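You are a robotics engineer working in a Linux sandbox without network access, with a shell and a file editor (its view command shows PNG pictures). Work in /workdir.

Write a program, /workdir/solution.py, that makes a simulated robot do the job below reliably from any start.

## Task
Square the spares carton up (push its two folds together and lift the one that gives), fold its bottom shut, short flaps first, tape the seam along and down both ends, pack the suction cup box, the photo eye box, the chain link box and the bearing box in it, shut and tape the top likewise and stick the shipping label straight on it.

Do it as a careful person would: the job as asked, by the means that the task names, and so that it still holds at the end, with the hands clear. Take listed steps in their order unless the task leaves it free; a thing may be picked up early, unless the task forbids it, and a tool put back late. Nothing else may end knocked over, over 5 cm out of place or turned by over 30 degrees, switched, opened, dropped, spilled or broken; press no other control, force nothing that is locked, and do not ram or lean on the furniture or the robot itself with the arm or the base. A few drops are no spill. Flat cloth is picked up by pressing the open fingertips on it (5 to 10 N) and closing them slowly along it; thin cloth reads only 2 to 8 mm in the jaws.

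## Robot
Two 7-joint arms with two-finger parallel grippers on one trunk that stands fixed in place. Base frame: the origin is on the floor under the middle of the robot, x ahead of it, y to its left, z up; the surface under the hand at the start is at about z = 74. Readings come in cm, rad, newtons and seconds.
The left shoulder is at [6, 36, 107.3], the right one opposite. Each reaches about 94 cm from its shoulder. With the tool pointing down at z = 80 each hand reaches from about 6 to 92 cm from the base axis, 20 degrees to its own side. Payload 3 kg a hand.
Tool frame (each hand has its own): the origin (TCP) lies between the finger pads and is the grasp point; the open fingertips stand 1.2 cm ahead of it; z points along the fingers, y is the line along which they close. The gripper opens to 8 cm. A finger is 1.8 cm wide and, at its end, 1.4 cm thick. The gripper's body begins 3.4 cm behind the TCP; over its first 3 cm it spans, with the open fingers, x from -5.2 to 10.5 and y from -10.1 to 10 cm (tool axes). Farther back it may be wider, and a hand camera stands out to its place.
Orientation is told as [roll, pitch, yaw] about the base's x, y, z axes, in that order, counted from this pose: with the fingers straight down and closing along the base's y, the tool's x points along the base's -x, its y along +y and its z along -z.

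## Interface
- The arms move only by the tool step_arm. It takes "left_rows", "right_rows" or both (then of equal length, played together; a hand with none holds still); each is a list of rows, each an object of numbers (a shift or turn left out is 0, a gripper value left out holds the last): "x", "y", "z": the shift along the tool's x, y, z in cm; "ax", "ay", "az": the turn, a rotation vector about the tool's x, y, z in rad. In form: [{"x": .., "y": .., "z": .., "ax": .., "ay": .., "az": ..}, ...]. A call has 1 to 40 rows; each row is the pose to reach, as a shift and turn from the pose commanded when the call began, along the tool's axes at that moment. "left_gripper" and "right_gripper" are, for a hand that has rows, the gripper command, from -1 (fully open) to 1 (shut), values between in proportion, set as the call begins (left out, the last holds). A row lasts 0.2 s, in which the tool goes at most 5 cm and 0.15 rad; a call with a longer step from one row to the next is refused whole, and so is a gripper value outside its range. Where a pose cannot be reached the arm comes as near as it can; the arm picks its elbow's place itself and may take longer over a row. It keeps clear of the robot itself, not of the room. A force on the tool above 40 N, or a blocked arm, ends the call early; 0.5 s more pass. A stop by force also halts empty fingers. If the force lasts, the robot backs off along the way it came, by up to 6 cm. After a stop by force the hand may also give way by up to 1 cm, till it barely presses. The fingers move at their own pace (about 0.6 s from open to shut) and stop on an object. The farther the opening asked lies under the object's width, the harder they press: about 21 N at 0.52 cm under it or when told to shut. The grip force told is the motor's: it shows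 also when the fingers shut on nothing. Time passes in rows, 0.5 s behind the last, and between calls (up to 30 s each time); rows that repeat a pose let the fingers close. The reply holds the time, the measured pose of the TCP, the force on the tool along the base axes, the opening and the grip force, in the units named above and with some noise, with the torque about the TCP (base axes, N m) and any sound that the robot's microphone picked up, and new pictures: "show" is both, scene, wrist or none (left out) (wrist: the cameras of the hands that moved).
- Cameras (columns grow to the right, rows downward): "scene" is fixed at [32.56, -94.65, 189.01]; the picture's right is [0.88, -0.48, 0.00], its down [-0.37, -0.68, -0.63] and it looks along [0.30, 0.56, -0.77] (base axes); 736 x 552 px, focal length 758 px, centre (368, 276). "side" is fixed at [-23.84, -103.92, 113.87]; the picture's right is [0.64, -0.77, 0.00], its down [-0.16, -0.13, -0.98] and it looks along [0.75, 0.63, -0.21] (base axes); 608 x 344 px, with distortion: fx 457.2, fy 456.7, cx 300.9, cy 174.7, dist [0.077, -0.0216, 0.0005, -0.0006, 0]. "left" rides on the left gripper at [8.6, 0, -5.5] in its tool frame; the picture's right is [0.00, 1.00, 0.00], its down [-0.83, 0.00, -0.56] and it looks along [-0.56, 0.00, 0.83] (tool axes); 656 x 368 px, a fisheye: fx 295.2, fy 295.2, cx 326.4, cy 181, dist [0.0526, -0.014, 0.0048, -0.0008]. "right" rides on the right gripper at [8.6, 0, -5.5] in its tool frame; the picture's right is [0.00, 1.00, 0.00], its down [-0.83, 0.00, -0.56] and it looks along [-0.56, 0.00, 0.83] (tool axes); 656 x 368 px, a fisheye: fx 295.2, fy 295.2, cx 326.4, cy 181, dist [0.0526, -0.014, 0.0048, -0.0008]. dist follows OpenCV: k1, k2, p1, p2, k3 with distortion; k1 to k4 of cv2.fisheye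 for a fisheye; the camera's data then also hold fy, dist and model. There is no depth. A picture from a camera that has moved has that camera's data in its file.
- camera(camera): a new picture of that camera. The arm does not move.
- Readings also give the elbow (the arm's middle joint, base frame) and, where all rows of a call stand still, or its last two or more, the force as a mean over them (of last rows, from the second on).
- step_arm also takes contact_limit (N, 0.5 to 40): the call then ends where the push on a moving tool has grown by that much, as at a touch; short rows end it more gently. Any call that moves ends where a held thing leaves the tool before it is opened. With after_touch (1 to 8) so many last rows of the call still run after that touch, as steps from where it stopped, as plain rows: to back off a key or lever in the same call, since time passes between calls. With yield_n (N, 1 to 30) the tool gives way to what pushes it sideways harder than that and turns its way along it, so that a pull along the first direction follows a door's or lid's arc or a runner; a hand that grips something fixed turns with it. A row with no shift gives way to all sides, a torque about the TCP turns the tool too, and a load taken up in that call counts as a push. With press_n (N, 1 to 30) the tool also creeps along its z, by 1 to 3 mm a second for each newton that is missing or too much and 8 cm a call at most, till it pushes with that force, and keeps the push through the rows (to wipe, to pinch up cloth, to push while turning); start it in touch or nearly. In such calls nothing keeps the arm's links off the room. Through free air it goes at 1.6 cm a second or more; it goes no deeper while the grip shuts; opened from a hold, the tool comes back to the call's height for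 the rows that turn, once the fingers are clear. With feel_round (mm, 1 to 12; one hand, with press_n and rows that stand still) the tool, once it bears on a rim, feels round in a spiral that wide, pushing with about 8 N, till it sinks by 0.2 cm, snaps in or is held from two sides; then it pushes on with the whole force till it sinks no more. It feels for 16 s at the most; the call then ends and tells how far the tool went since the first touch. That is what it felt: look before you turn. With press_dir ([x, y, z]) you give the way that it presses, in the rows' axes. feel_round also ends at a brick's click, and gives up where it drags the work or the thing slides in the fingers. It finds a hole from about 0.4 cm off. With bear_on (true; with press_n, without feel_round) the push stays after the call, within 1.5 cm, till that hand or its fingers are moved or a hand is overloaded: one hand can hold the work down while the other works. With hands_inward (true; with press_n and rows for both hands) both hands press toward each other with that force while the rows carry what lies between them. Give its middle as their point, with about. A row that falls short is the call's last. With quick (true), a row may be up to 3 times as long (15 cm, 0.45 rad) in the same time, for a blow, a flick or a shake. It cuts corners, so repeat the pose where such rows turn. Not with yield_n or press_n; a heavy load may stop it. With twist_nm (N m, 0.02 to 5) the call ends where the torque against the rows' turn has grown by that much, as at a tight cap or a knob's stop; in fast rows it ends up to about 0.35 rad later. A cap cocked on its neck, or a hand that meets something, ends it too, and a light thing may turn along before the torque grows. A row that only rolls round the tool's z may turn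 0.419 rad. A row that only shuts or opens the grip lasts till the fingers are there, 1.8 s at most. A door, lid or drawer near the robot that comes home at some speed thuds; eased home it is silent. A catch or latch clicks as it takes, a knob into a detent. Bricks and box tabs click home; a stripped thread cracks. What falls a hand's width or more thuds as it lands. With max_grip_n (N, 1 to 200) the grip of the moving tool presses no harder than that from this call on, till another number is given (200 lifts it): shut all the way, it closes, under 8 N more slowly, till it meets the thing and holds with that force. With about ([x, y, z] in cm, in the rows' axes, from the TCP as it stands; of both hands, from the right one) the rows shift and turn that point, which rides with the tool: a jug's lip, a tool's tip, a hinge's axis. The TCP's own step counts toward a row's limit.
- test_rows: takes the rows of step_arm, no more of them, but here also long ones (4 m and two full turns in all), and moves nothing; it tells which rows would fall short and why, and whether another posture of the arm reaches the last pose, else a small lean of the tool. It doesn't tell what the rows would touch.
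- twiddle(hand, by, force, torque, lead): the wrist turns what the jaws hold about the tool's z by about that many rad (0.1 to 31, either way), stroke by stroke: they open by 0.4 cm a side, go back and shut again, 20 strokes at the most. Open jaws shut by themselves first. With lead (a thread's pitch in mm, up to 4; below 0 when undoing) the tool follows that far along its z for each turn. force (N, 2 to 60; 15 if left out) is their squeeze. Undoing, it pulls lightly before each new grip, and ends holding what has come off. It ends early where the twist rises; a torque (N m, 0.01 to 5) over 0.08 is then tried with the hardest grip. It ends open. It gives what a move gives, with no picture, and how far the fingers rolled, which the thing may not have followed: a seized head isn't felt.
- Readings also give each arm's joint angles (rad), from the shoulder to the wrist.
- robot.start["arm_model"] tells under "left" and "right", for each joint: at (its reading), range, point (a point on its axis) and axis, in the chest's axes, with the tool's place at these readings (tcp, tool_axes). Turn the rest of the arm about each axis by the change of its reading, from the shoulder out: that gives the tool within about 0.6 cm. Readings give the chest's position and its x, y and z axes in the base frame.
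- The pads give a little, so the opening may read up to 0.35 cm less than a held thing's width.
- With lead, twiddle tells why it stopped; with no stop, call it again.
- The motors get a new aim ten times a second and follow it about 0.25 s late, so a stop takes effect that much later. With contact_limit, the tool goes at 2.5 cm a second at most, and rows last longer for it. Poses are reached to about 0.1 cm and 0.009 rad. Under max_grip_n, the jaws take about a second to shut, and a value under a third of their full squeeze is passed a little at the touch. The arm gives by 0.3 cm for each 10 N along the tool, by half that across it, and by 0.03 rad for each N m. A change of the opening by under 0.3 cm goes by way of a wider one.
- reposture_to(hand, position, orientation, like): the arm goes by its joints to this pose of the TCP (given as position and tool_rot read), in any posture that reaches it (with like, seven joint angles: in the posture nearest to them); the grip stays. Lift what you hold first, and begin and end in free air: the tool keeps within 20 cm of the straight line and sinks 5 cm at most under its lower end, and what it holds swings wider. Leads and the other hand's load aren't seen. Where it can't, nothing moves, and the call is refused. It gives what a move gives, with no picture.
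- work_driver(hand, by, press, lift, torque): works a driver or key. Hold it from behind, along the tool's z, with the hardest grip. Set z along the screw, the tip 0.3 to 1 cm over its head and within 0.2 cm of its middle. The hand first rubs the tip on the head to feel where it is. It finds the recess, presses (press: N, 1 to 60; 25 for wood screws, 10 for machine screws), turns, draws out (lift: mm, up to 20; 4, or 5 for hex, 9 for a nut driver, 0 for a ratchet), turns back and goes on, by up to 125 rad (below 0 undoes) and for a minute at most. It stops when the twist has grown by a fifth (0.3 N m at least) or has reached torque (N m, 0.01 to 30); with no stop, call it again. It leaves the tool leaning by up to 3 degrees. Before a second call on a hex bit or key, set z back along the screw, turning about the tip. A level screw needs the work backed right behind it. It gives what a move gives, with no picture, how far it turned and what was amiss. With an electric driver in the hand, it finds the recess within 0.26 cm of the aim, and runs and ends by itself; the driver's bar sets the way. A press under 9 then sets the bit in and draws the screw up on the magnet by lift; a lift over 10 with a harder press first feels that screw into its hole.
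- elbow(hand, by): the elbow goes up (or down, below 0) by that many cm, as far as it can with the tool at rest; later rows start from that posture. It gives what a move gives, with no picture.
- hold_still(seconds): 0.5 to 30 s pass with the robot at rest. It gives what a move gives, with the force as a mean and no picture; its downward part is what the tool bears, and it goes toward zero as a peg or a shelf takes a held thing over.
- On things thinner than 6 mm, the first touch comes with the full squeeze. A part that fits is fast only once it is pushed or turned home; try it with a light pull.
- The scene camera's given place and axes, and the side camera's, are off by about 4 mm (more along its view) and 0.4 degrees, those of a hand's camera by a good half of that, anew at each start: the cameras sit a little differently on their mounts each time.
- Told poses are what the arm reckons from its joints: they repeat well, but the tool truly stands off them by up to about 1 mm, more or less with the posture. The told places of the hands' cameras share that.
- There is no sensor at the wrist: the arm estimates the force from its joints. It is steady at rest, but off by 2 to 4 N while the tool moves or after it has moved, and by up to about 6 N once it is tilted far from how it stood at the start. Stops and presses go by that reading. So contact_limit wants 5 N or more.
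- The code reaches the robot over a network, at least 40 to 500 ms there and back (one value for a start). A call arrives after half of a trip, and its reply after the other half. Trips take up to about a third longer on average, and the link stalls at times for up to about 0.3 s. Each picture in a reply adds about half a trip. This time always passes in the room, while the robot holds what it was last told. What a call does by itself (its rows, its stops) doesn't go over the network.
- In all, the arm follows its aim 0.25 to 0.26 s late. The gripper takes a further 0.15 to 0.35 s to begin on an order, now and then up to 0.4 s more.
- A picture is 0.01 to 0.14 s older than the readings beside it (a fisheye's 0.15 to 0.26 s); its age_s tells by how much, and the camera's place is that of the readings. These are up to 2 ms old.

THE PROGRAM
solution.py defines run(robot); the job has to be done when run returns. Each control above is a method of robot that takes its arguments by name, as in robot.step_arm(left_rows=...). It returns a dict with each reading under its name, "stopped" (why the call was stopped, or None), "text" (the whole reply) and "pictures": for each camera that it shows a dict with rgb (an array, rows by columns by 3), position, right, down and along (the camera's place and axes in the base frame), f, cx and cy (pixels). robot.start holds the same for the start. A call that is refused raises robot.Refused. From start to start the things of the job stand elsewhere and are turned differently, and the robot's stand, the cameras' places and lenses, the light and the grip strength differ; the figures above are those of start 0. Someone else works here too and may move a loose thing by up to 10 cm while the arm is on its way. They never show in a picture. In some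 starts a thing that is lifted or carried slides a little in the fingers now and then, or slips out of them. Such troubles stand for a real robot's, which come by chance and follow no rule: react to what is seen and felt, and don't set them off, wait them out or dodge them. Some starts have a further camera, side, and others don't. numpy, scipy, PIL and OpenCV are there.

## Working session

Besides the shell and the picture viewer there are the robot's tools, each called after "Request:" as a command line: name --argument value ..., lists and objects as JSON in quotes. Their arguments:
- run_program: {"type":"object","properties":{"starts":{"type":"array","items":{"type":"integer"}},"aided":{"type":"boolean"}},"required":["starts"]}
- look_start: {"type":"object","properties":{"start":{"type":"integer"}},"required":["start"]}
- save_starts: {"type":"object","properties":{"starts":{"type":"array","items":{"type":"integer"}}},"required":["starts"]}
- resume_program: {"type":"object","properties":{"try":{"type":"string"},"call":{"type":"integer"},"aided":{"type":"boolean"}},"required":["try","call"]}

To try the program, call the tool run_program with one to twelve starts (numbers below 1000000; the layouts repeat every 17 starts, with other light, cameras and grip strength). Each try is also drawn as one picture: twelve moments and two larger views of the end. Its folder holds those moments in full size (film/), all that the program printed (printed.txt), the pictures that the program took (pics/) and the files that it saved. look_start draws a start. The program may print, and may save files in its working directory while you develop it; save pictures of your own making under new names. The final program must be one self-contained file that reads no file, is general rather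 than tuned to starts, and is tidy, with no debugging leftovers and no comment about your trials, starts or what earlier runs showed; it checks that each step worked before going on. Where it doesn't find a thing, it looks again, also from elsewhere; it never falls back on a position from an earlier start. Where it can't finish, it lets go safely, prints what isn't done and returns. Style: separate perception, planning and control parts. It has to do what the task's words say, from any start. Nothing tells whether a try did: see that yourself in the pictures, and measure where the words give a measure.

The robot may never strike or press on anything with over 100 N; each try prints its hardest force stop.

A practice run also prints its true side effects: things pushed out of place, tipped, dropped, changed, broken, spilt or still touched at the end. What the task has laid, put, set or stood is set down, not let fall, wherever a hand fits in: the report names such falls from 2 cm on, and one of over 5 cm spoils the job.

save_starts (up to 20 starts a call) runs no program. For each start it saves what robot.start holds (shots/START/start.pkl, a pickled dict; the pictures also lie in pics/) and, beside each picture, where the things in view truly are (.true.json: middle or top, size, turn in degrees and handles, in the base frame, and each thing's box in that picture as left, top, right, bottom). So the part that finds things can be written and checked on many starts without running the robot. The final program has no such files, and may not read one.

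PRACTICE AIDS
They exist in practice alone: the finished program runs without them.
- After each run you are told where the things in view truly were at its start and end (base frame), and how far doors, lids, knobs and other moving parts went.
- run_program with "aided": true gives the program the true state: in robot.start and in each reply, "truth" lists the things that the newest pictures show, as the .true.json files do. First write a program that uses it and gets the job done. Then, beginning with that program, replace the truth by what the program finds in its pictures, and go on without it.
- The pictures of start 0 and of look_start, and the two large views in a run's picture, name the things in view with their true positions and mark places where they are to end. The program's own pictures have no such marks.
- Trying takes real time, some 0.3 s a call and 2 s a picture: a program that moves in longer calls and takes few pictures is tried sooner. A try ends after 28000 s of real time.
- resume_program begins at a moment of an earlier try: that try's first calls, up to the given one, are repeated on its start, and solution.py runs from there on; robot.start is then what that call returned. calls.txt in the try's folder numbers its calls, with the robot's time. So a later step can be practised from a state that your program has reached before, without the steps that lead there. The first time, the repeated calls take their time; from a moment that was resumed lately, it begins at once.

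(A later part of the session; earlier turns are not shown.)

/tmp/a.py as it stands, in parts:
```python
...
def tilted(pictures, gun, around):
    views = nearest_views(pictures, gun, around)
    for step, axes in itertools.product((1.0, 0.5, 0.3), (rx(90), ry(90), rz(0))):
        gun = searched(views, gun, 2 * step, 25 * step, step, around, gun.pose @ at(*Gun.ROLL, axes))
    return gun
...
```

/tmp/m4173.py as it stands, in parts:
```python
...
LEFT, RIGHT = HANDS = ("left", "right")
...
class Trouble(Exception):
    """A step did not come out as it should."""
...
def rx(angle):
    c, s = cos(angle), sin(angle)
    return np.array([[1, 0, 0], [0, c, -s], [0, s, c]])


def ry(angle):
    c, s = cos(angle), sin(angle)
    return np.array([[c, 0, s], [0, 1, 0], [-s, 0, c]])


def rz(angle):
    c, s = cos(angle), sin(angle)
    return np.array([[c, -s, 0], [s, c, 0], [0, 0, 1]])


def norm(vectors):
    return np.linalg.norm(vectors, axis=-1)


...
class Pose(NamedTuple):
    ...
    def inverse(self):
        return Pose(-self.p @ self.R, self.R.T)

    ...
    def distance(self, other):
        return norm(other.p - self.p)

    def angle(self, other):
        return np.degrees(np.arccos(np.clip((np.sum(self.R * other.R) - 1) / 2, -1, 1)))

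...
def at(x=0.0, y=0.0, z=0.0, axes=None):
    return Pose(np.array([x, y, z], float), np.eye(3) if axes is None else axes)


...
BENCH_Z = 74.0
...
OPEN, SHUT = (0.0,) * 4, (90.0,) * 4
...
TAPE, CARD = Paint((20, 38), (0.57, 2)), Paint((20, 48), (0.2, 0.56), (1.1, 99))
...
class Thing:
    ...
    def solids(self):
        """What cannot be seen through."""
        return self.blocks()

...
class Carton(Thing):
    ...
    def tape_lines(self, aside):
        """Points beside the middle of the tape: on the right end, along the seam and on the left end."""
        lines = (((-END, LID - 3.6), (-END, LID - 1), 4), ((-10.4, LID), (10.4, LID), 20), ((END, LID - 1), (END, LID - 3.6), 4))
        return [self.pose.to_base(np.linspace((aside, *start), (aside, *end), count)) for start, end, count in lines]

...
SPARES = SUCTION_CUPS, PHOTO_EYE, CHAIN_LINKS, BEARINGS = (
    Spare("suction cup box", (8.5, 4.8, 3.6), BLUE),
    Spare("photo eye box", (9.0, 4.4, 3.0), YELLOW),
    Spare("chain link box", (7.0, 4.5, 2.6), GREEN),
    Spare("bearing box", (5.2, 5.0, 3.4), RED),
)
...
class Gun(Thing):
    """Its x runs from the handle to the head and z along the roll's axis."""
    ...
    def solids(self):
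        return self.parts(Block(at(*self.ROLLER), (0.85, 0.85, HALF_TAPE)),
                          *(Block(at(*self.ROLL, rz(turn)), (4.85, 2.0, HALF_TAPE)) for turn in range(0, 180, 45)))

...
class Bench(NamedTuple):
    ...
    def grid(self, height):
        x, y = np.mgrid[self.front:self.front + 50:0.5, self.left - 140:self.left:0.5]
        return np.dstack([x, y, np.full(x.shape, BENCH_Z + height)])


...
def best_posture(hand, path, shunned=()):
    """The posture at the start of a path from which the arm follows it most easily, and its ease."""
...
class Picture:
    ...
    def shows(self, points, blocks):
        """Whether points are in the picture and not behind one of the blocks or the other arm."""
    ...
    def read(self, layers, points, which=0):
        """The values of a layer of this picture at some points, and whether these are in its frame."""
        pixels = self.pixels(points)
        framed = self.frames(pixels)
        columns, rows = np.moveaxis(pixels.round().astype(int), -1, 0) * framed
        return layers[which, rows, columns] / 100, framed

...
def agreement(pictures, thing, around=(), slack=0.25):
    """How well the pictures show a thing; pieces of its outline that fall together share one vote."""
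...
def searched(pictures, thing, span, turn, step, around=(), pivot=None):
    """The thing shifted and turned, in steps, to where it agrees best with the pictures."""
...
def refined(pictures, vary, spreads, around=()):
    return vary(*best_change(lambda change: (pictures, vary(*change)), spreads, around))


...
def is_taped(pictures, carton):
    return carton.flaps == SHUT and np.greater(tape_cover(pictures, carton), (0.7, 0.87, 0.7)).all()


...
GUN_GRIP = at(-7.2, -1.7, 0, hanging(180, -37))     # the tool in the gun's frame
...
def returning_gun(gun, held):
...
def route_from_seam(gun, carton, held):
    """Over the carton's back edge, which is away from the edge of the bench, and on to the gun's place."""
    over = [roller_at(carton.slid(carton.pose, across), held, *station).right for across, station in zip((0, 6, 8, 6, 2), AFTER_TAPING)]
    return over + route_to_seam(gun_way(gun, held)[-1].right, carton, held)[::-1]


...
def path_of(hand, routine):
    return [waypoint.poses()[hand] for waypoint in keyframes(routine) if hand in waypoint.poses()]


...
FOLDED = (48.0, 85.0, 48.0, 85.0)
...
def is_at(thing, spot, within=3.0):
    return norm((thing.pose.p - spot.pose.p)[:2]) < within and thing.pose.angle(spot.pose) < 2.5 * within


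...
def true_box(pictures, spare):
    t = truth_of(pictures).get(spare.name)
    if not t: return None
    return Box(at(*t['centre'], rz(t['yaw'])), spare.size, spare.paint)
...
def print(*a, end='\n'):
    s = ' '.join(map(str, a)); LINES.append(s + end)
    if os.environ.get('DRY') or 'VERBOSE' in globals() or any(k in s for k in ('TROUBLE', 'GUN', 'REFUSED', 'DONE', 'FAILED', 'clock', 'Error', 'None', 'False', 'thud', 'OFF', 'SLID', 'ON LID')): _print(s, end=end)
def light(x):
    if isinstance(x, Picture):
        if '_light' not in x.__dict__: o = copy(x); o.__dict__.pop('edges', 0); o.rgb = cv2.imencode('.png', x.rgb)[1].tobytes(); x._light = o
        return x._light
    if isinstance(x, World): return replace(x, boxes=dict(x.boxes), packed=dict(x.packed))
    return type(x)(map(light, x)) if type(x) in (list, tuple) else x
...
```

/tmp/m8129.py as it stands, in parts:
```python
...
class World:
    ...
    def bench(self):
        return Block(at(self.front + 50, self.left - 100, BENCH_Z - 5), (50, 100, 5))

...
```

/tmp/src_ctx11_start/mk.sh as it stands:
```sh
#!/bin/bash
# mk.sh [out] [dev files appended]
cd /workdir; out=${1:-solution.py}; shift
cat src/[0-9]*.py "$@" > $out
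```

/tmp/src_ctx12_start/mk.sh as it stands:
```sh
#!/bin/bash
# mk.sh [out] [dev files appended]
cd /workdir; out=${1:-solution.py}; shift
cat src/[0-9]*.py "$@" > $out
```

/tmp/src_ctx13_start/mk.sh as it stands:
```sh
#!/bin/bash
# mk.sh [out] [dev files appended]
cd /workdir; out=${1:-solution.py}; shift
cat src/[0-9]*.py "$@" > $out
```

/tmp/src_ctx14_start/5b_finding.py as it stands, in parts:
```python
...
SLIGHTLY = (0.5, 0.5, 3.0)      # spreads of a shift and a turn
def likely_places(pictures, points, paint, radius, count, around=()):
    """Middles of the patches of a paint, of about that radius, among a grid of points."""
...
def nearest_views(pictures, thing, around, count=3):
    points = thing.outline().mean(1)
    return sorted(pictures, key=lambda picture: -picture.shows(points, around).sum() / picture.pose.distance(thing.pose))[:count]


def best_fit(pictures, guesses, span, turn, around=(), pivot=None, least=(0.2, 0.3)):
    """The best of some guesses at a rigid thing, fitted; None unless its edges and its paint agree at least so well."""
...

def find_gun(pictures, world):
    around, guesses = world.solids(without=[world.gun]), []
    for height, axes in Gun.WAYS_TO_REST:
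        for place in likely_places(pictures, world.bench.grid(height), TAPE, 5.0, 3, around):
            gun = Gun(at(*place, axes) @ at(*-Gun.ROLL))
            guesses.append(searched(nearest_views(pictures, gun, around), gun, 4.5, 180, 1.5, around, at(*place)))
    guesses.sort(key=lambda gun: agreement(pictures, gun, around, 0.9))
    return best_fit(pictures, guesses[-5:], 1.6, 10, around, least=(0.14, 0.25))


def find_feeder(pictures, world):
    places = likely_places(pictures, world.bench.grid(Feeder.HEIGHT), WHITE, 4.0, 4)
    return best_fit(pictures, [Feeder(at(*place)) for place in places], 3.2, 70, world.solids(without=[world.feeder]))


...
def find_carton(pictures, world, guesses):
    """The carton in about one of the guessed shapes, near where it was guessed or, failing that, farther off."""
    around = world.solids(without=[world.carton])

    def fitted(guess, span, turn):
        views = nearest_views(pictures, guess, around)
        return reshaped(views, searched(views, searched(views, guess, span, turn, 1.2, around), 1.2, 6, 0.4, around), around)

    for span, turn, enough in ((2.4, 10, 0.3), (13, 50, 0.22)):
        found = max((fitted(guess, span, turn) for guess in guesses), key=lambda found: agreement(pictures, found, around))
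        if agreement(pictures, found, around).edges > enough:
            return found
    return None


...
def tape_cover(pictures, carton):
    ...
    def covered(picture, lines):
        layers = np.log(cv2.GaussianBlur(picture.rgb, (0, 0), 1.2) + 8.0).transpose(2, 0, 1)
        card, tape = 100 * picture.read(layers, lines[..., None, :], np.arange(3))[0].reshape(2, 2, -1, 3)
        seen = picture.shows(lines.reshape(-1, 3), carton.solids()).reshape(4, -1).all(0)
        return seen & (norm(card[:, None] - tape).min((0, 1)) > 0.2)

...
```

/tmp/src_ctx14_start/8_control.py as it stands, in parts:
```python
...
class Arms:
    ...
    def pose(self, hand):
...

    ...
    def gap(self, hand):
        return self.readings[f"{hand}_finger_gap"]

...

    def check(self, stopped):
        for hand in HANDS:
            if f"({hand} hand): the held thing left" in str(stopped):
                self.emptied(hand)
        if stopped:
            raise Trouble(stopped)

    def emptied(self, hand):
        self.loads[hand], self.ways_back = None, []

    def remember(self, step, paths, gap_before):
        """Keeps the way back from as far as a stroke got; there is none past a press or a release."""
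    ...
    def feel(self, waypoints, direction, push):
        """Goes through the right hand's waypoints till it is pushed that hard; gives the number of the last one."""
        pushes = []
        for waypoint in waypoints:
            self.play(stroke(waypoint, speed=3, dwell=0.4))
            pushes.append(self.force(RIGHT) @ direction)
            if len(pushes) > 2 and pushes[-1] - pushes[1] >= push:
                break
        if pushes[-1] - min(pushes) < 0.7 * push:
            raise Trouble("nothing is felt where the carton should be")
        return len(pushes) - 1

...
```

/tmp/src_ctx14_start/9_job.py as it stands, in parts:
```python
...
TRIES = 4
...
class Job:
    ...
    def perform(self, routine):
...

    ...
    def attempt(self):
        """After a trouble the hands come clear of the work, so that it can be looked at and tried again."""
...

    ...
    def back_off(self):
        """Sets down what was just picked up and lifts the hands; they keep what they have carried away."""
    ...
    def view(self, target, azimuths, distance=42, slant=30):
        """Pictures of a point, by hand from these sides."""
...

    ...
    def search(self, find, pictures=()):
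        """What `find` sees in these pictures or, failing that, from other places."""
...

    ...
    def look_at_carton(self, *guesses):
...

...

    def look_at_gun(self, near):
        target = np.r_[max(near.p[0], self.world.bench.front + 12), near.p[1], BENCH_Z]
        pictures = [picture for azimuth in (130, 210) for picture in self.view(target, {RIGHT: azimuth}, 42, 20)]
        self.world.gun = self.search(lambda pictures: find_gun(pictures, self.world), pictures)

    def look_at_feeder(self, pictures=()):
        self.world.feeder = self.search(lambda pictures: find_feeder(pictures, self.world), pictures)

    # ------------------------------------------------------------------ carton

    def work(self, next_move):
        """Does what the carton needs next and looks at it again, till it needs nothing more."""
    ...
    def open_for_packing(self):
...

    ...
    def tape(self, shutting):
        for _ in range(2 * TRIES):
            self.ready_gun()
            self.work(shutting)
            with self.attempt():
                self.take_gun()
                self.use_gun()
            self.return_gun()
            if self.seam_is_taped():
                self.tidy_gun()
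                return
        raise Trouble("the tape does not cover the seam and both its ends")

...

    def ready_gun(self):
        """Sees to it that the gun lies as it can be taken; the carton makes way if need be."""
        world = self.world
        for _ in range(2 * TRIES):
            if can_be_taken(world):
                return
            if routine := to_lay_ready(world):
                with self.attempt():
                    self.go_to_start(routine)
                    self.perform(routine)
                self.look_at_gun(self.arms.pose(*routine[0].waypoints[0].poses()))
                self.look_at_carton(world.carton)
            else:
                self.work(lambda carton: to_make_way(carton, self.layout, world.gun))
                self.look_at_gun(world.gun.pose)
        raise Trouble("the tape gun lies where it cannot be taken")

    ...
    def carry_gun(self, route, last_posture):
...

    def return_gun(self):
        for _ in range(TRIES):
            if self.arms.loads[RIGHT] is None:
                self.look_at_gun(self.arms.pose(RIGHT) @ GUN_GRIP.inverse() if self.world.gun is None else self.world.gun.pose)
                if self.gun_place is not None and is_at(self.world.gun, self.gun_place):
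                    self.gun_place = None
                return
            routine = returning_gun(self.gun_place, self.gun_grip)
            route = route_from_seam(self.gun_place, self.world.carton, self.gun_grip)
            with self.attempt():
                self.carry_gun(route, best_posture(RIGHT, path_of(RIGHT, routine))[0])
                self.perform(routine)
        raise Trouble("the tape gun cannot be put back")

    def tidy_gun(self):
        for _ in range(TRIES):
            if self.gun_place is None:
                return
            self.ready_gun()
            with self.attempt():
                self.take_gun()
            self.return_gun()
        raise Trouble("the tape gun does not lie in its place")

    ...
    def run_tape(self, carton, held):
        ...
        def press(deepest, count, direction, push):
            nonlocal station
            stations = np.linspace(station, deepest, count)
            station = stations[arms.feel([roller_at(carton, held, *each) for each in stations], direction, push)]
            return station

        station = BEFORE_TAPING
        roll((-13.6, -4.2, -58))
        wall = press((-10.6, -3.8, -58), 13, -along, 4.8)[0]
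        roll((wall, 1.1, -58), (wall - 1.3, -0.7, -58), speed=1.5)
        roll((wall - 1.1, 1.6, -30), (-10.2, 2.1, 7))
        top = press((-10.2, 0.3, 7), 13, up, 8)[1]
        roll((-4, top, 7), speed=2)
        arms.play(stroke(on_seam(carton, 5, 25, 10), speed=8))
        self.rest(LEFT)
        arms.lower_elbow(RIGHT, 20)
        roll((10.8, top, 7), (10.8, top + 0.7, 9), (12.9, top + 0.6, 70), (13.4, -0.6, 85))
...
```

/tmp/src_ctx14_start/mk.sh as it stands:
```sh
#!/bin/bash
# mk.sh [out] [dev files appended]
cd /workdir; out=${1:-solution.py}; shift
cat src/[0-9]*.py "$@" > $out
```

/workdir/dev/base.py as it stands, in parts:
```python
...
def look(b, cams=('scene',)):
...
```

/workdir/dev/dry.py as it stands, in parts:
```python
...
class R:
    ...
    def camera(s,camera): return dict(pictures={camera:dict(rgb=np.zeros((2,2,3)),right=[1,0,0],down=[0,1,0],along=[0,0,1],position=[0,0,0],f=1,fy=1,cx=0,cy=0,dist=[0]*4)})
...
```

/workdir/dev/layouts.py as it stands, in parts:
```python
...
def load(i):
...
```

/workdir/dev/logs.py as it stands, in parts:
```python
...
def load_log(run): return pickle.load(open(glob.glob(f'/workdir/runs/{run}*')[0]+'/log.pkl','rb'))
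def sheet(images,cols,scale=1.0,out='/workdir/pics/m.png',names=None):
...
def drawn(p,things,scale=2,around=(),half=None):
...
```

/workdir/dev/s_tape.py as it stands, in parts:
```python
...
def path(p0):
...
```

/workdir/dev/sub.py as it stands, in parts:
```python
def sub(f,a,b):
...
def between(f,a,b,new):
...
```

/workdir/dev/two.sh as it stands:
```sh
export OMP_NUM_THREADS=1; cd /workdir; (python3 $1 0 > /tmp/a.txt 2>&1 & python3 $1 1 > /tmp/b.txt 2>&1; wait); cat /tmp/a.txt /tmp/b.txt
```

```bash
cd /workdir; python3 - <<'E'
import sys; sys.path.insert(0,'dev')
from sub import *
between('src/5b_finding.py','def find_gun(','def find_feeder(','''def tilted(pictures, gun, around):
    views = nearest_views(pictures, gun, around)
    for step, axes in itertools.product((1.0, 0.5, 0.5, 0.3), (rx(90), ry(90), rz(0))):
        gun = searched(views, gun, 2 * step, 25 * step, step, around, gun.pose @ at(*Gun.ROLL, axes))
    return gun


def find_gun(pictures, world):
    """As it rests on the bench or, where that agrees clearly better, leaning on something."""
    around, guesses = world.solids(without=[world.gun]), []
    for height, axes in Gun.WAYS_TO_REST:
        for place in likely_places(pictures, world.bench.grid(height), TAPE, 5.0, 3, around):
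            gun = Gun(at(*place, axes) @ at(*-Gun.ROLL))
            guesses.append(searched(nearest_views(pictures, gun, around), gun, 4.5, 180, 1.5, around, at(*place)))
    guesses = sorted(guesses, key=lambda gun: agreement(pictures, gun, around, 0.9))[-5:]
    resting = best_fit(pictures, guesses, 1.6, 10, around, least=(0.14, 0.25))
    to_beat = max(0.32, 0.1 + agreement(pictures, resting, around).edges) if resting else 0.2
    return best_fit(pictures, [tilted(pictures, gun, around) for gun in guesses], 0, 0, around, least=(to_beat, 0.5)) or resting


''')
sub('src/5b_finding.py','((2.4, 10, 0.3), (13, 50, 0.22))','((2.4, 10, 0.3), (13, 50, 0.3), (25, 50, 0.22))')
sub('src/8_control.py','''            if len(pushes) > 2 and pushes[-1] - pushes[1] >= push:''','''            if pushes[-1] - np.median(pushes[:6]) >= push:''')
sub('src/9_job.py','press((-10.6, -3.8, -58), 13, -along, 4.8)','press((-10.4, -3.8, -58), 17, -along, 6)')
between('src/9_job.py','    def look_at_gun(','    def look_at_feeder(','''    def look_at_gun(self, near):
        """A gun that turns up farther off gets a second look."""
        for _ in range(2):
            target = np.r_[max(near.p[0], self.world.bench.front + 12), near.p[1], BENCH_Z]
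            pictures = [picture for azimuth in (130, 210) for picture in self.view(target, {RIGHT: azimuth}, 42, 20)]
            self.world.gun = self.search(lambda pictures: find_gun(pictures, self.world), pictures)
            near = self.world.gun.pose
            if norm(near.p - target) < 15:
                return

''')
E
cat dev/sub.py; git -C /workdir status 2>/dev/null | head -2; sed -n 1,40p dev/x_drop.py; grep -n "Label\|feeder\|label" runs/060_start86/lines.txt | cut -c1-220
```

```text
def sub(f,a,b):
    f='/workdir/'+f; s=open(f).read(); assert s.count(a)==1,(f,a,s.count(a)); open(f,'w').write(s.replace(a,b))
def between(f,a,b,new):
    f='/workdir/'+f; s=open(f).read(); i=s.index(a); j=s.index(b,i) if b else len(s); open(f,'w').write(s[:i]+new+s[j:])
DROP=[-1]
def _drop(A):
    DROP[0]=-1; g=A.pose(RIGHT)@GUN_GRIP.inverse(); print(f'[{ROBOT.clock:.0f}] GUN let go at',g.to_base(Gun.ROLL).round(),g.R[2].round(1))
    A.play(stroke(Waypoint(right=A.aims[RIGHT]),gap=3.2,dwell=0.6)); raise Trouble('let go')
def _hook(name):
    fn=getattr(Arms,name)
    def call(self,*a):
        if DROP[0]>=0 and self.loads[RIGHT] is not None and (name=='feel' or a[0]==RIGHT):
            if DROP[0]==0 or name=='feel': _drop(self)
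            DROP[0]-=1
        return fn(self,*a)
    setattr(Arms,name,call)
_hook('reposture'); _hook('feel'); _tgg=to_get_gun
def to_get_gun(w):
    g=w.gun; s=f'[{ROBOT.clock:.0f}] GUN {g.pose.to_base(Gun.ROLL)[:2].round()} h{g.pose.heading:.0f} a{np.argmax([R[2]@g.pose.R[2] for _,R in Gun.WAYS_TO_REST])}'
    try: r=_tgg(w); s+=' '+{5:'take' if is_ready(w) else 'slide',4:'topple',9:'relay'}[len(r)]; return r
    finally: print(s)
_note1=Job.note
Job.note=lambda self,t: str(t)=='let go' or _note1(self,t)
_run_tape=Job.run_tape; AFTER=[-1]
def _rt(self,*a):
    _run_tape(self,*a); DROP[0],AFTER[0]=AFTER[0],-1
Job.run_tape=_rt
def experiment(job):
    global STEP
    rng=np.random.default_rng(int(abs(job.arms.pose(LEFT).p.prod())*100))
    for STEP in range(4): job.steps()[STEP][1]()
    STEP=4
    for k in (9,rng.integers(2,6),9):
        DROP[0]=k; job.take_gun()
        with job.attempt(): job.use_gun()
        job.return_gun(); job.look_at_carton(replace(job.world.carton,flaps=FOLDED))
        job.work(lambda c: to_shut(c,job.layout.folding,job.layout.taping))
        if ROBOT.clock>1100: break
    AFTER[0]=rng.choice([2,3,3,4]); job.steps()[4][1](); job.tidy_gun(); print('DONE')
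92:12 sticking the label on [1655]
95:  [1704] find_feeder F(85.4,0.4,81.5,-8) e0.1/0
96:  [1717] find_feeder F(85.4,0.4,81.5,-8) e0.1/0
97:  [1726] TROUBLE s12 stopped in row 1 (left hand): the force on the tool passed its limit at 40 N (the readings are from after the  < stick_label:2634 take_label:2653 taking_label:1407 [80.  1. 83.] [ 59. -49. 110.]
99:  [1744] find_label None 
100:  [1754] find_feeder F(85.4,0.4,81.5,-8) e0.1/0
101:  [1766] find_feeder F(85.4,0.4,81.5,-8) e0.1/0
105:  [1827] find_label L(66.8,-34.1,84.5,-80) e0.2/0 ON LID (-0.6,-0.1,0.0,-0)
107:  [1859] find_label L(66.8,-34.1,84.5,-80) e0.2/0 ON LID (-0.5,-0.0,0.0,-0)
```

```bash
cd /workdir; sed -n 1398,1410p runs/060_start86/solution.py; awk '$2>1714 && $2<1736' runs/060_start86/calls.txt | cut -c1-260; sed -n 93,108p runs/060_start86/lines.txt | cut -c1-150; grep -l "taking_label" runs/*/lines.txt
```

```text
def taking_label(hand, label):
    def tool(back, up, pitch):
        return by_label(hand, label.pose, back, up, pitch)

    return [stroke(tool(18, 11, 33), gap=2.0),
            stroke(tool(9, 1.2, 33)),
            stroke(tool(5.4, 0.5, 33), tool(5.1, 1.15, 27), speed=2),
            pinch(tool(5.1, 1.15, 27)),
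            stroke(tool(6.1, 2.65, 27), tool(10.1, 5.15, 27), speed=2.5),
            stroke(tool(15, 16, 27), speed=6)]

813 1714.1 s reposture_to
814 1716.0 s step_arm
815 1717.2 s hold_still
816 1717.4 s camera
817 1720.2 s step_arm
818 1722.2 s step_arm
819 1725.2 s step_arm
820 1726.5 s step_arm
821 1728.0 s step_arm
822 1731.1 s step_arm
823 1735.4 s step_arm
  [1673] track_carton C(66.4,-16.1,30) k90 f90,90,90,90 e0.1/0/0
  [1698] find_carton C(63.5,-35.1,10) k90 f90,90,90,90 e0.1/0/0
  [1704] find_feeder F(85.4,0.4,81.5,-8) e0.1/0
  [1717] find_feeder F(85.4,0.4,81.5,-8) e0.1/0
  [1726] TROUBLE s12 stopped in row 1 (left hand): the force on the tool passed its limit at 40 N (the readings are from after the  < stick_label:2634
  [1744] track_carton C(63.6,-35.3,10) k90 f90,90,90,90 e0.3/0/0
  [1744] find_label None 
  [1754] find_feeder F(85.4,0.4,81.5,-8) e0.1/0
  [1766] find_feeder F(85.4,0.4,81.5,-8) e0.1/0
  [1799] find_held L(66.7,-33.5,93.7,-80) e0.2/0 slid [ 0.3 -0.  -0. ] 1
  [1799] track_carton C(63.5,-35.1,10) k90 f90,90,90,90 e0.2/0/0
  [1827] track_carton C(63.6,-35.3,10) k90 f90,90,90,90 e0.4/0/0
  [1827] find_label L(66.8,-34.1,84.5,-80) e0.2/0 ON LID (-0.6,-0.1,0.0,-0)
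  [1859] track_carton C(63.6,-35.2,10) k90 f90,90,90,90 e0.3/0/0
  [1859] find_label L(66.8,-34.1,84.5,-80) e0.2/0 ON LID (-0.5,-0.0,0.0,-0)
DONE clock 1862 calls 889 pics 115 real 2420 cpu 307 MB 386
runs/060_start86/lines.txt
```

```bash
cd /workdir; python3 - <<'E'
import sys; sys.path.insert(0,'dev')
from sub import *
between('src/8_control.py','    def check(self','    def emptied(','''    def check(self, stopped):
        """A thud may tell of a lost load before the robot does."""
        thud = "thud" in str(self.readings.get("heard"))
        for hand in HANDS:
            if f"({hand} hand): the held thing left" in str(stopped) or (thud and self.loads[hand] is not None):
                self.emptied(hand)
                raise Trouble(f"the {hand} hand has lost what it held")
        if stopped:
            raise Trouble(stopped)

''')
between('src/9_job.py','''            self.return_gun()
            if self.seam_is_taped():''','    def ready_gun(','''            if self.seam_is_taped(self.return_gun()):
                self.tidy_gun()
                return
        raise Trouble("the tape does not cover the seam and both its ends")

    def seam_is_taped(self, pictures):
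        carton = self.world.carton
        if carton.flaps == SHUT and not is_taped(pictures, carton):
            pictures += self.view(carton.pose.p, {LEFT: carton.pose.yaw + 90, RIGHT: carton.pose.yaw - 90}, 34, 45)
        return is_taped(pictures, carton)

''')
between('src/9_job.py','    def return_gun(','    def tidy_gun(','''    def return_gun(self):
        """Puts the gun back unless it has fallen, and looks at the carton and at it; gives the carton's pictures."""
        world, arms = self.world, self.arms
        for _ in range(TRIES):
            if arms.loads[RIGHT] is None:
                break
            routine = returning_gun(self.gun_place, self.gun_grip)
            route = route_from_seam(self.gun_place, world.carton, self.gun_grip)
            with self.attempt():
                self.carry_gun(route, best_posture(RIGHT, path_of(RIGHT, routine))[0])
                self.perform(routine)
        else:
            raise Trouble("the tape gun cannot be put back")
        left_at = world.gun.pose if world.gun else arms.pose(RIGHT) @ GUN_GRIP.inverse()
        pictures = self.look_at_carton(replace(world.carton, flaps=SHUT), replace(world.carton, flaps=FOLDED))
        self.look_at_gun(left_at)
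        if self.gun_place and is_at(world.gun, self.gun_place):
            self.gun_place = None
        return pictures

''')
E
cat > dev/x_gun92.py <<'E'
VERBOSE=1
def experiment(job):
    global STEP
    STEP=4; s=ROBOT.start; print({k:s.get(k) for k in ('right_finger_gap','right_grasp_force','right_position','heard','stopped')}, job.arms.gap(RIGHT))
    ROBOT.camera(camera='scene'); ROBOT.camera(camera='right')
    w=job.world; job.gun_place=w.gun; w.gun=None; w.carton=replace(w.carton,flaps=SHUT)
    job.back_off()
    print(job.seam_is_taped(job.return_gun())); job.tidy_gun(); STEP=5; job.open_for_packing(); print('DONE')
E
python3 dev/mkx.py --run 060_start92 --step 4 dev/x_gun92.py
```

```text
060_start92 ['324 742.6 s hold_still', '325 743.0 s camera']
```

Request:
resume_program --try "060_start92" --call 420 --aided true

```text
start 92: the program ran to its end; ended at 1409 s after 182 calls; force stops 0; side effects: none; picture: runs/061_start92/film.png
truly, at the start (base frame, cm): spares carton middle [72.5, -34.5, 74.2], turned -90.0 degrees; suction cup box middle [75.5, -6.7, 75.8], turned -112.0 degrees; spares carton inside top [68.0, -34.5, 81.8], turned -90.0 degrees; photo eye box middle [80.5, 4.3, 75.5], turned -114.0 degrees; chain link box middle [73.2, -16.8, 75.3], turned -27.0 degrees; bearing box middle [88.1, -19.8, 75.7], turned 85.0 degrees; shipping label middle [86.5, -9.0, 81.5], turned -90.0 degrees; spares carton front bottom flap middle [63.6, -34.5, 74.2], turned to 0.0 degrees (shut 90.0, open 0.0); spares carton left bottom flap middle [64.0, -31.0, 74.8], turned to 0.0 degrees (shut 90.0, open 0.0); spares carton back bottom flap middle [63.6, -49.5, 75.1], turned to 0.0 degrees (shut 90.0, open 0.0); spares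 carton right bottom flap middle [64.0, -53.0, 74.4], turned to -0.0 degrees (shut 90.0, open 0.0)
truly, at the end (base frame, cm): spares carton middle [69.2, -0.5, 79.3], turned -33.0 degrees; suction cup box middle [70.0, 22.0, 75.8], turned -91.0 degrees; spares carton inside top [65.0, -7.0, 74.8], turned -33.0 degrees; photo eye box middle [75.6, 4.3, 75.5], turned -114.0 degrees; chain link box middle [79.0, 20.4, 75.3], turned 0.0 degrees; bearing box middle [62.4, 21.8, 75.7], turned 90.0 degrees; shipping label middle [86.5, -9.0, 81.5], turned -90.0 degrees; spares carton left top flap middle [55.3, -0.8, 87.7], turned to -5.1 degrees (shut 90.0, open 0.0); spares carton right top flap middle [74.7, -13.2, 87.7], turned to -5.1 degrees (shut 90.0, open 0.0); spares carton back top flap middle [58.9, -16.6, 85.1], turned to -77.8 degrees (shut 90.0, open 0.0); spares carton front top flap middle [69.2, -0.4, 88.1], turned to -1.4 degrees (shut 90.0, open 0.0); spares carton left wall middle [55.6, -1.0, 79.2], turned to 89.9 degrees (shut 90.0, open 0.0); spares carton right wall middle [74.4, -13.0, 79.2], turned to 89.9 degrees (shut 90.0, open 0.0); spares carton back wall middle [60.9, -13.5, 79.2], turned to 90.1 degrees (shut 90.0, open 0.0); spares carton left bottom flap middle [58.8, -3.0, 74.6], turned to 89.8 degrees (shut 90.0, open 0.0); spares carton right bottom flap middle [71.2, -11.0, 74.6], turned to 89.8 degrees (shut 90.0, open 0.0)
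truly, parts that move: spares carton front bottom flap turns from 90 (shut) to 0 (open) degrees: 0 at the start, -1.4 to 90.3 on the way, 90.1 at the end; spares carton left bottom flap turns from 90 (shut) to 0 (open) degrees: 0 at the start, -4.8 to 119.9 on the way, 89.8 at the end; spares carton back bottom flap turns from 90 (shut) to 0 (open) degrees: 0 at the start, -9.8 to 90.3 on the way, 89.9 at the end; spares carton right bottom flap turns from 90 (shut) to 0 (open) degrees: -0 at the start, -5.3 to 121.2 on the way, 89.8 at the end; spares carton back wall turns from 90 (shut) to 0 (open) degrees: 178 at the start, 45 to 178 on the way, 90.1 at the end; spares carton right wall turns from 90 (shut) to 0 (open) degrees: 2 at the start, 2 to 135 on the way, 89.9 at the end; spares carton right top flap turns from 90 (shut) to 0 (open) degrees: -0 at the start, -5.5 to 1.6 on the way, -5.1 at the end; spares carton back top flap turns from 90 (shut) to 0 (open) degrees: 0 at the start, -137.1 to 1.7 on the way, -77.8 at the end
{'right_finger_gap': 0.0, 'right_grasp_force': 32.9, 'right_position': [83.88, -46.57, 95.5], 'heard': None, 'stopped': 'stopped (right hand): the held thing left the tool; the commanded pose is now the measured one'} 0.0
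  [979] find_carton C(58.9,-1.1,25) k90 f90,90,90,90 e0.2/0/0 11s
  [1006] find_gun G(72.2,-34.4,78.9,11) e0.1 roller[ 0.   0.1 -0.2] 12s
  [1006] is_taped False [1.   0.75 0.  ]
  [1029] is_taped False [1.   1.   0.25]
False
  [1064] find_gun G(82.5,-32.7,76.9,79) e0.1 roller[0. 0. 0.] 13s
  [1085] find_carton C(58.8,-1.0,25) k90 f90,90,90,90 e0.1/0/0
  [1103] find_gun G(82.4,-32.7,76.9,79) e0.1 roller[ 0. -0.  0.] 14s
  [1168] find_carton C(58.8,-1.0,25) k90 f90,90,90,90 e0.1/0/0
  [1186] find_gun G(75.6,-75.6,76.9,10) e0.1 roller[-0.1 -0.   0. ] 13s
  [1212] track_carton C(58.8,-1.0,25) k90 f90,90,90,90 e0.1/0/0
  [1239] find_carton C(65.9,-16.0,30) k90 f90,90,90,90 e0.1/0/0
  [1252] track_carton C(66.0,-16.0,30) k90 f90,90,90,90 e0.1/0/0
  [1297] find_carton C(66.2,-15.1,5) k90 f-2,-1,1,2 e0.0/0/3
  [1315] track_carton C(66.1,-15.1,5) k90 f-2,-1,1,2 e0.1/0/0
  [1350] find_carton C(65.1,-7.0,57) k90 f-2,-5,2,-5 e0.1/0/3 6s
  [1367] track_carton C(65.1,-7.0,57) k90 f-2,-5,2,-5 e0.1/0/0
  [1408] find_carton C(65.1,-7.0,57) k90 f-3,-5,-78,-5 e0.1/0/2 6s
DONE
clock 1408 calls 182 pics 34 real 454 cpu 109 MB 340
```

```bash
cd /workdir; cat > /tmp/a.py <<'E'
exec(open('/workdir/dev/logs.py').read())
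L=load_log('061_start92')
a=[a for s,n,a,kw,o in L if n=='is_taped'][-1]
ims=[p.rgb[::-1,::-1].copy() for p in a[0] if p.hand==LEFT]
names=['92','92']
for run in ('060_start89','060_start90'):
    for s,n,a,kw,o in load_log(run):
        if n=='find_held' and s==8 and (o is None or o.pose.angle(a[1].pose)>12):
            ims.append(drawn(a[0][0],[a[1],o],3,half=184)); ims[-1]=np.pad(ims[-1],((0,0),(144,144),(0,0))); names.append(run[-2:]+f' {a[0][0].clock:.0f}')
sheet(ims,3,.7,names=names)
E
OMP_NUM_THREADS=1 python3 /tmp/a.py; for r in 89 90; do sed -n '/^8 pack/,/^9 pack/p' runs/060_start$r/lines.txt | cut -c1-170; done; sed -n '/^1 clear/,/^2 sq/p' runs/060_start93/lines.txt | cut -c1-230
```

```text
8 packing the chain link box [1156]
  [1174] find_box ch B(79.0,26.5,75.3,-1) e0.0/0
  [1203] find_held B(63.0,-10.3,94.4,147) e0.9/1 OFF B(63.0,-10.3,95.3,148) slid [-0.4  0.   0.9] 20
  [1203] TROUBLE s8 the chain link box sits badly in the fingers < pack:2459 put_in:2480  [ 63. -10.  96.] [ 67. -30. 105.]
  [1244] track_carton C(65.3,-6.7,57) k90 f-2,-6,-78,-4 e0.1/0/0
  [1244] find_packed ch None 
  [1256] track_carton C(65.3,-6.7,57) k90 f-2,-6,-78,-4 e0.1/0/0
  [1256] find_packed ch None 
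  [1290] find_box ch B(79.1,26.5,75.3,-1) e0.1/0
  [1305] find_box ch B(79.1,26.5,75.3,-1) e0.1/0
  [1333] find_held B(62.9,-10.6,94.4,147) e0.8/0 OFF B(63.0,-10.4,95.2,147) slid [-0.   0.   0.9] 20
  [1333] TROUBLE s8 the chain link box sits badly in the fingers < pack:2459 put_in:2480  [ 63. -10.  96.] [ 67. -30. 105.]
  [1375] track_carton C(65.3,-6.7,57) k90 f-2,-6,-78,-4 e0.1/0/0
  [1375] find_packed ch None 
  [1386] track_carton C(65.3,-6.7,57) k90 f-2,-6,-78,-4 e0.1/0/0
  [1386] find_packed ch None 
  [1419] find_box ch B(79.1,26.5,75.3,-1) e0.0/0
  [1434] find_box ch B(79.1,26.5,75.3,-1) e0.0/0
  [1463] find_held B(62.9,-10.5,95.2,147) e0.2/1 slid [ 0.1 -0.   0.2] 2
  [1465] track_carton C(65.1,-6.7,57) k90 f-2,-6,-78,-4 e0.1/0/0
  [1485] track_carton C(65.3,-6.6,57) k90 f-2,-6,-78,-4 e0.1/0/0
  [1485] find_packed ch B(-5.0,0.0,-3.8,-90) e0.2/1
9 packing the bearing box [1485]
8 packing the chain link box [1290]
  [1308] find_box ch B(79.1,30.9,75.3,0) e0.1/0
  [1338] find_held None 
  [1338] TROUBLE s8 the chain link box sits badly in the fingers < pack:2459 put_in:2480  [ 63. -10.  96.] [ 67. -30. 105.]
  [1382] track_carton C(65.1,-7.0,57) k90 f-2,-4,-78,-4 e0.1/0/0
  [1382] find_packed ch None 
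  [1394] track_carton C(65.0,-7.1,57) k90 f-2,-4,-78,-4 e0.0/0/0
  [1394] find_packed ch None 
  [1429] find_box ch B(79.1,30.7,75.3,0) e0.3/0
  [1445] find_box ch B(79.2,30.9,75.3,0) e0.1/0
  [1476] find_held B(62.7,-10.6,95.3,147) e0.2/0 slid [-0.1 -0.   0. ] 0
  [1478] track_carton C(65.0,-6.9,57) k90 f-2,-4,-78,-4 e0.2/0/0
  [1500] track_carton C(65.0,-7.0,57) k90 f-2,-4,-78,-4 e0.1/0/0
  [1500] find_packed ch B(-5.2,0.0,-3.6,-90) e0.1/0
9 packing the bearing box [1500]
1 clearing room for the carton [48]
  [87] find_box ph B(59.0,1.8,75.5,-64) e0.1/0
  [115] find_box ph B(82.0,26.5,75.5,1) e0.2/0
  [130] find_box be B(74.7,-2.9,75.7,-13) e0.2/1
  [144] TROUBLE s1 stopped in row 7 (left hand): the held thing left the tool < shift:2419 carrying_box:1472 [73.  2. 82.] [ 69. -22. 113.]
  [152] find_box be B(73.6,-2.8,75.7,-15) e0.2/1
  [161] find_box be B(73.7,-2.8,75.7,-15) e0.2/1
  [176] TROUBLE s1 stopped in row 11 (left hand): the held thing left the tool < shift:2419 carrying_box:1472 [71.  9. 79.] [ 69. -22. 113.]
  [184] find_box be B(72.5,3.6,75.7,-21) e0.2/1
  [193] find_box be B(72.5,3.6,75.7,-20) e0.2/0
  [218] find_box be B(71.6,26.6,75.7,-0) e0.2/0
  [226] find_box ch B(73.6,-11.6,75.3,48) e0.3/0
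  [257] find_box ch B(64.0,26.6,75.3,90) e0.2/0
  [276] find_box su B(63.5,-14.8,75.8,-1) e0.2/0
  [293] TROUBLE s1 stopped in row 18 (left hand): the force on the tool passed its limit at 40 N (the readings are from after the < shift:2419 carrying_box:1472 [74.  5. 79.] [ 54. -56. 110.]
  [315] find_box su B(72.5,1.2,75.8,-1) e0.1/1
  [330] find_box su B(72.7,1.2,75.8,-2) e0.1/0
  [356] find_box su B(79.0,19.1,75.8,-0) e0.2/0
  [362] track_carton C(72.4,-37.1,-0)L k2 f0,0,0,0 e0.2/0/0
  [385] find_carton C(64.1,-27.6,-0)L k2 f2,2,-6,0 e0.2/0/6
2 squaring the carton up [385]
```

View /workdir/pics/m.png

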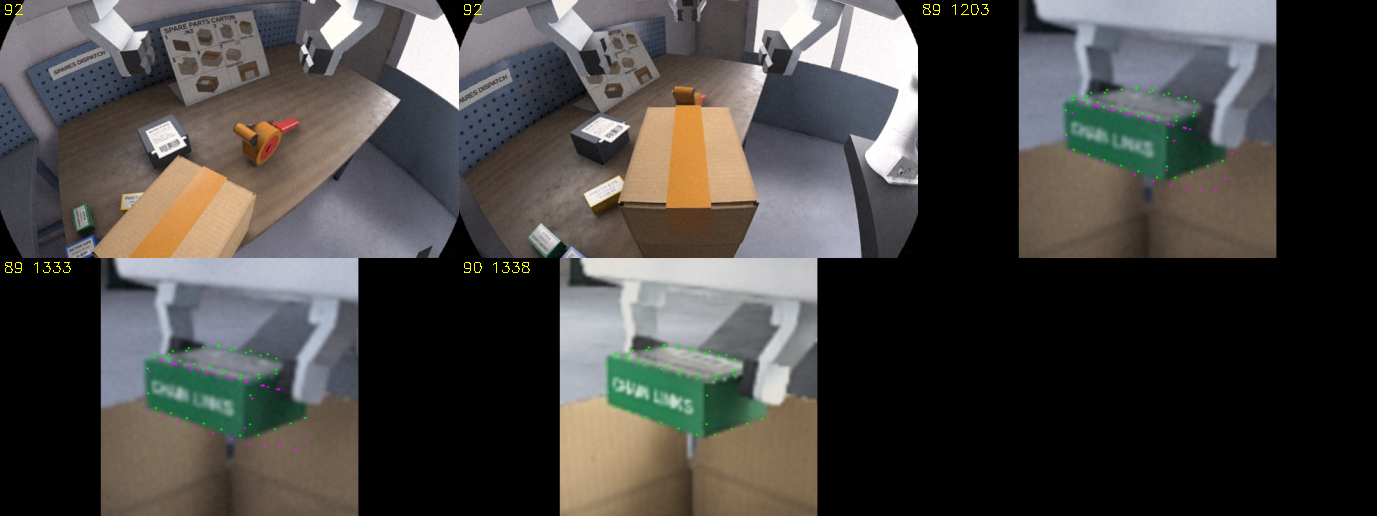

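```bash
cd /workdir; cat > /tmp/a.py <<'E'
exec(open('/workdir/dev/logs.py').read())
H=[];T=[]
for d in sorted(glob.glob('runs/05[6-9]*')+glob.glob('runs/06[01]*'))[int(sys.argv[1])::2]:
    run=d[5:]
    try: L=load_log(run)
    except Exception: continue
    for i,(s,n,a,kw,o) in enumerate(L):
        if n=='find_held' and isinstance(a[1],Box):
            left=L[i+1][2][0] if i+1<len(L) and L[i+1][1]=='pictures' and L[i+1][2][0][0].clock-a[0][0].clock<4 else []
            H.append((run,a,left))
        if n=='is_taped' and a[1].flaps==SHUT and not (T and T[-1][0]==run and T[-1][1][0][-1].clock==a[0][-1].clock): T.append((run,a,o))
pickle.dump(light(H),open(f'/tmp/held{sys.argv[1]}.pkl','wb')); pickle.dump(light(T),open(f'/tmp/taped{sys.argv[1]}.pkl','wb'))
def contrast(pictures, carton, off):
    def covered(picture, lines):
        layers = np.log(cv2.GaussianBlur(picture.rgb, (0, 0), 1.2) + off).transpose(2, 0, 1)
        card, tape = 100 * picture.read(layers, lines[..., None, :], np.arange(3))[0].reshape(2, 2, -1, 3)
        seen = picture.shows(lines.reshape(-1, 3), carton.solids()).reshape(4, -1).all(0)
        return seen * norm(card[:, None] - tape).min((0, 1))
    parts = zip(*(carton.tape_lines(aside) for aside in (-5.0, 5.0, -0.8, 0.8)))
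    return [np.max([covered(picture, np.array(lines)) for picture in pictures], 0) for lines in parts]
for run,a,o in T:
    c=contrast(*a,8.0)
    if min(c[0].min(),c[2].min(),np.sort(c[1])[2])<0.27: print(run[:3]+run[9:],f'{a[0][-1].clock:.0f} n{len(a[0])}',int(o),(100*c[0]).astype(int),(100*np.sort(c[1])[[0,2,10]]).astype(int),(100*c[2]).astype(int))
print(len(H),len(T))
E
time bash dev/two.sh /tmp/a.py
```

```text
05636 768 n2 0 [61 64 68 65] [45 52 64] [46 24  5  0]
05636 848 n2 0 [64 65 68 61] [47 52 65] [47 18  3  1]
05854 1939 n2 1 [67 67 74 59] [64 68 71] [23 35 34 32]
05857 1619 n2 0 [66 70 72 66] [43 45 54] [0 0 0 0]
06085 790 n2 0 [7 4 5 7] [45 51 67] [42 50 43 38]
06085 801 n4 0 [7 4 5 7] [59 61 69] [42 50 43 38]
06087 784 n2 1 [72 74 69 67] [35 45 61] [31 30 26 25]
06192 979 n2 0 [77 79 78 76] [ 0  0 47] [0 0 0 0]
06192 1029 n4 0 [79 79 79 78] [56 57 65] [22 18 17 17]
67 38
05751 785 n2 1 [61 62 68 54] [22 26 56] [47 56 58 58]
05751 1537 n2 1 [56 57 62 57] [22 24 59] [50 69 65 66]
05980 1534 n2 0 [52 54 58 59] [58 62 67] [42 22  1  1]
05980 1543 n4 0 [69 72 72 74] [65 66 72] [42 22  2  1]
06088 781 n2 0 [5 3 3 5] [38 50 67] [48 46 40 40]
06088 790 n4 0 [5 3 3 5] [61 65 69] [48 46 42 42]
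63 35
real	0m19.686s
user	0m35.638s
sys	0m2.039s
```

```bash
cd /workdir; sed -i 's/\.min((0, 1)) > 0\.2)/.min((0, 1)) > 0.13)/' src/5b_finding.py; cat > /tmp/a.py <<'E'
exec(open('/workdir/dev/logs.py').read())
def v0(P,thing,tool): return best_fit(P,[thing],2.4,25,pivot=tool@at(axes=rx(90)),least=(-1,-1))
def v1(P,thing,tool): return max((best_fit(P,[thing],span,turn,pivot=tool@at(axes=rx(90)),least=(-1,-1)) for span,turn in ((0,0),(2.4,25))),key=lambda f:agreement(P,f))
def v2(P,thing,tool):
    pivot=tool@at(axes=rx(90))
    return max([refined(P,partial(thing.slid,pivot),SLIGHTLY),v0(P,thing,tool)],key=lambda f:agreement(P,f))
R=[]
for run,(P,thing,tool),left in pickle.load(open(f'/tmp/held{sys.argv[1]}.pkl','rb')):
    sp=next(s for s in SPARES if s.paint==thing.paint); t=true_box(P,sp) or true_box(left,sp)
    if t is None: continue
    row=[]
    for f,Q in ((v0,P),(v1,P),(v2,P),(v2,P+left)):
        o=f(Q,thing,tool); A=agreement(Q,o); row.append((o.pose.distance(t.pose),o.pose.angle(thing.pose),A.edges,A.paint))
    row=np.array(row); R.append(row)
    if row[:,0].max()>.45 or row[:,1].max()>8 or row[:,2].min()<.24 or row[:,3].min()<.35 or thing.pose.distance(t.pose)>.4: print(run[:3]+run[9:],sp.name[:2],len(left),f'true off {thing.pose.distance(t.pose):.1f}',' | '.join('%.1f %.0f %.2f %.2f'%tuple(r) for r in row))
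R=np.array(R); print(len(R),'mean',R.mean(0).round(2).tolist())
E
time bash dev/two.sh /tmp/a.py
```

```text
05949 su 1 true off 0.2 0.5 0 0.48 0.66 | 0.5 0 0.48 0.69 | 0.5 0 0.48 0.66 | 0.4 0 0.47 0.74
05949 ch 1 true off 0.2 0.5 0 0.43 0.59 | 0.5 0 0.43 0.59 | 0.5 0 0.43 0.59 | 0.3 1 0.36 0.74
06089 ch 0 true off 0.1 0.9 20 0.21 0.77 | 0.1 0 0.43 0.65 | 0.1 1 0.43 0.65 | 0.1 1 0.43 0.65
06089 ch 0 true off 0.1 0.8 20 0.21 0.80 | 0.2 1 0.43 0.62 | 0.2 1 0.42 0.62 | 0.2 1 0.42 0.62
67 mean [[0.22, 1.81, 0.43, 0.63], [0.2, 1.23, 0.43, 0.63], [0.2, 1.2, 0.44, 0.63], [0.17, 1.17, 0.4, 0.74]]
05748 ph 1 true off 0.7 0.4 12 0.34 0.57 | 0.4 12 0.34 0.57 | 0.4 12 0.34 0.57 | 0.3 12 0.36 0.62
06088 su 1 true off 0.7 0.3 7 0.49 0.74 | 0.3 7 0.49 0.74 | 0.3 7 0.49 0.74 | 0.3 8 0.47 0.74
06088 be 1 true off 0.5 0.2 4 0.43 0.68 | 0.2 4 0.43 0.68 | 0.2 4 0.43 0.68 | 0.2 5 0.39 0.83
06090 ch 0 true off 0.2 0.9 20 0.20 0.78 | 0.1 0 0.42 0.62 | 0.1 0 0.42 0.62 | 0.1 0 0.42 0.62
63 mean [[0.2, 1.56, 0.44, 0.63], [0.19, 1.22, 0.45, 0.63], [0.19, 1.22, 0.45, 0.63], [0.18, 1.44, 0.41, 0.74]]
real	1m41.339s
user	3m12.948s
sys	0m2.659s
```

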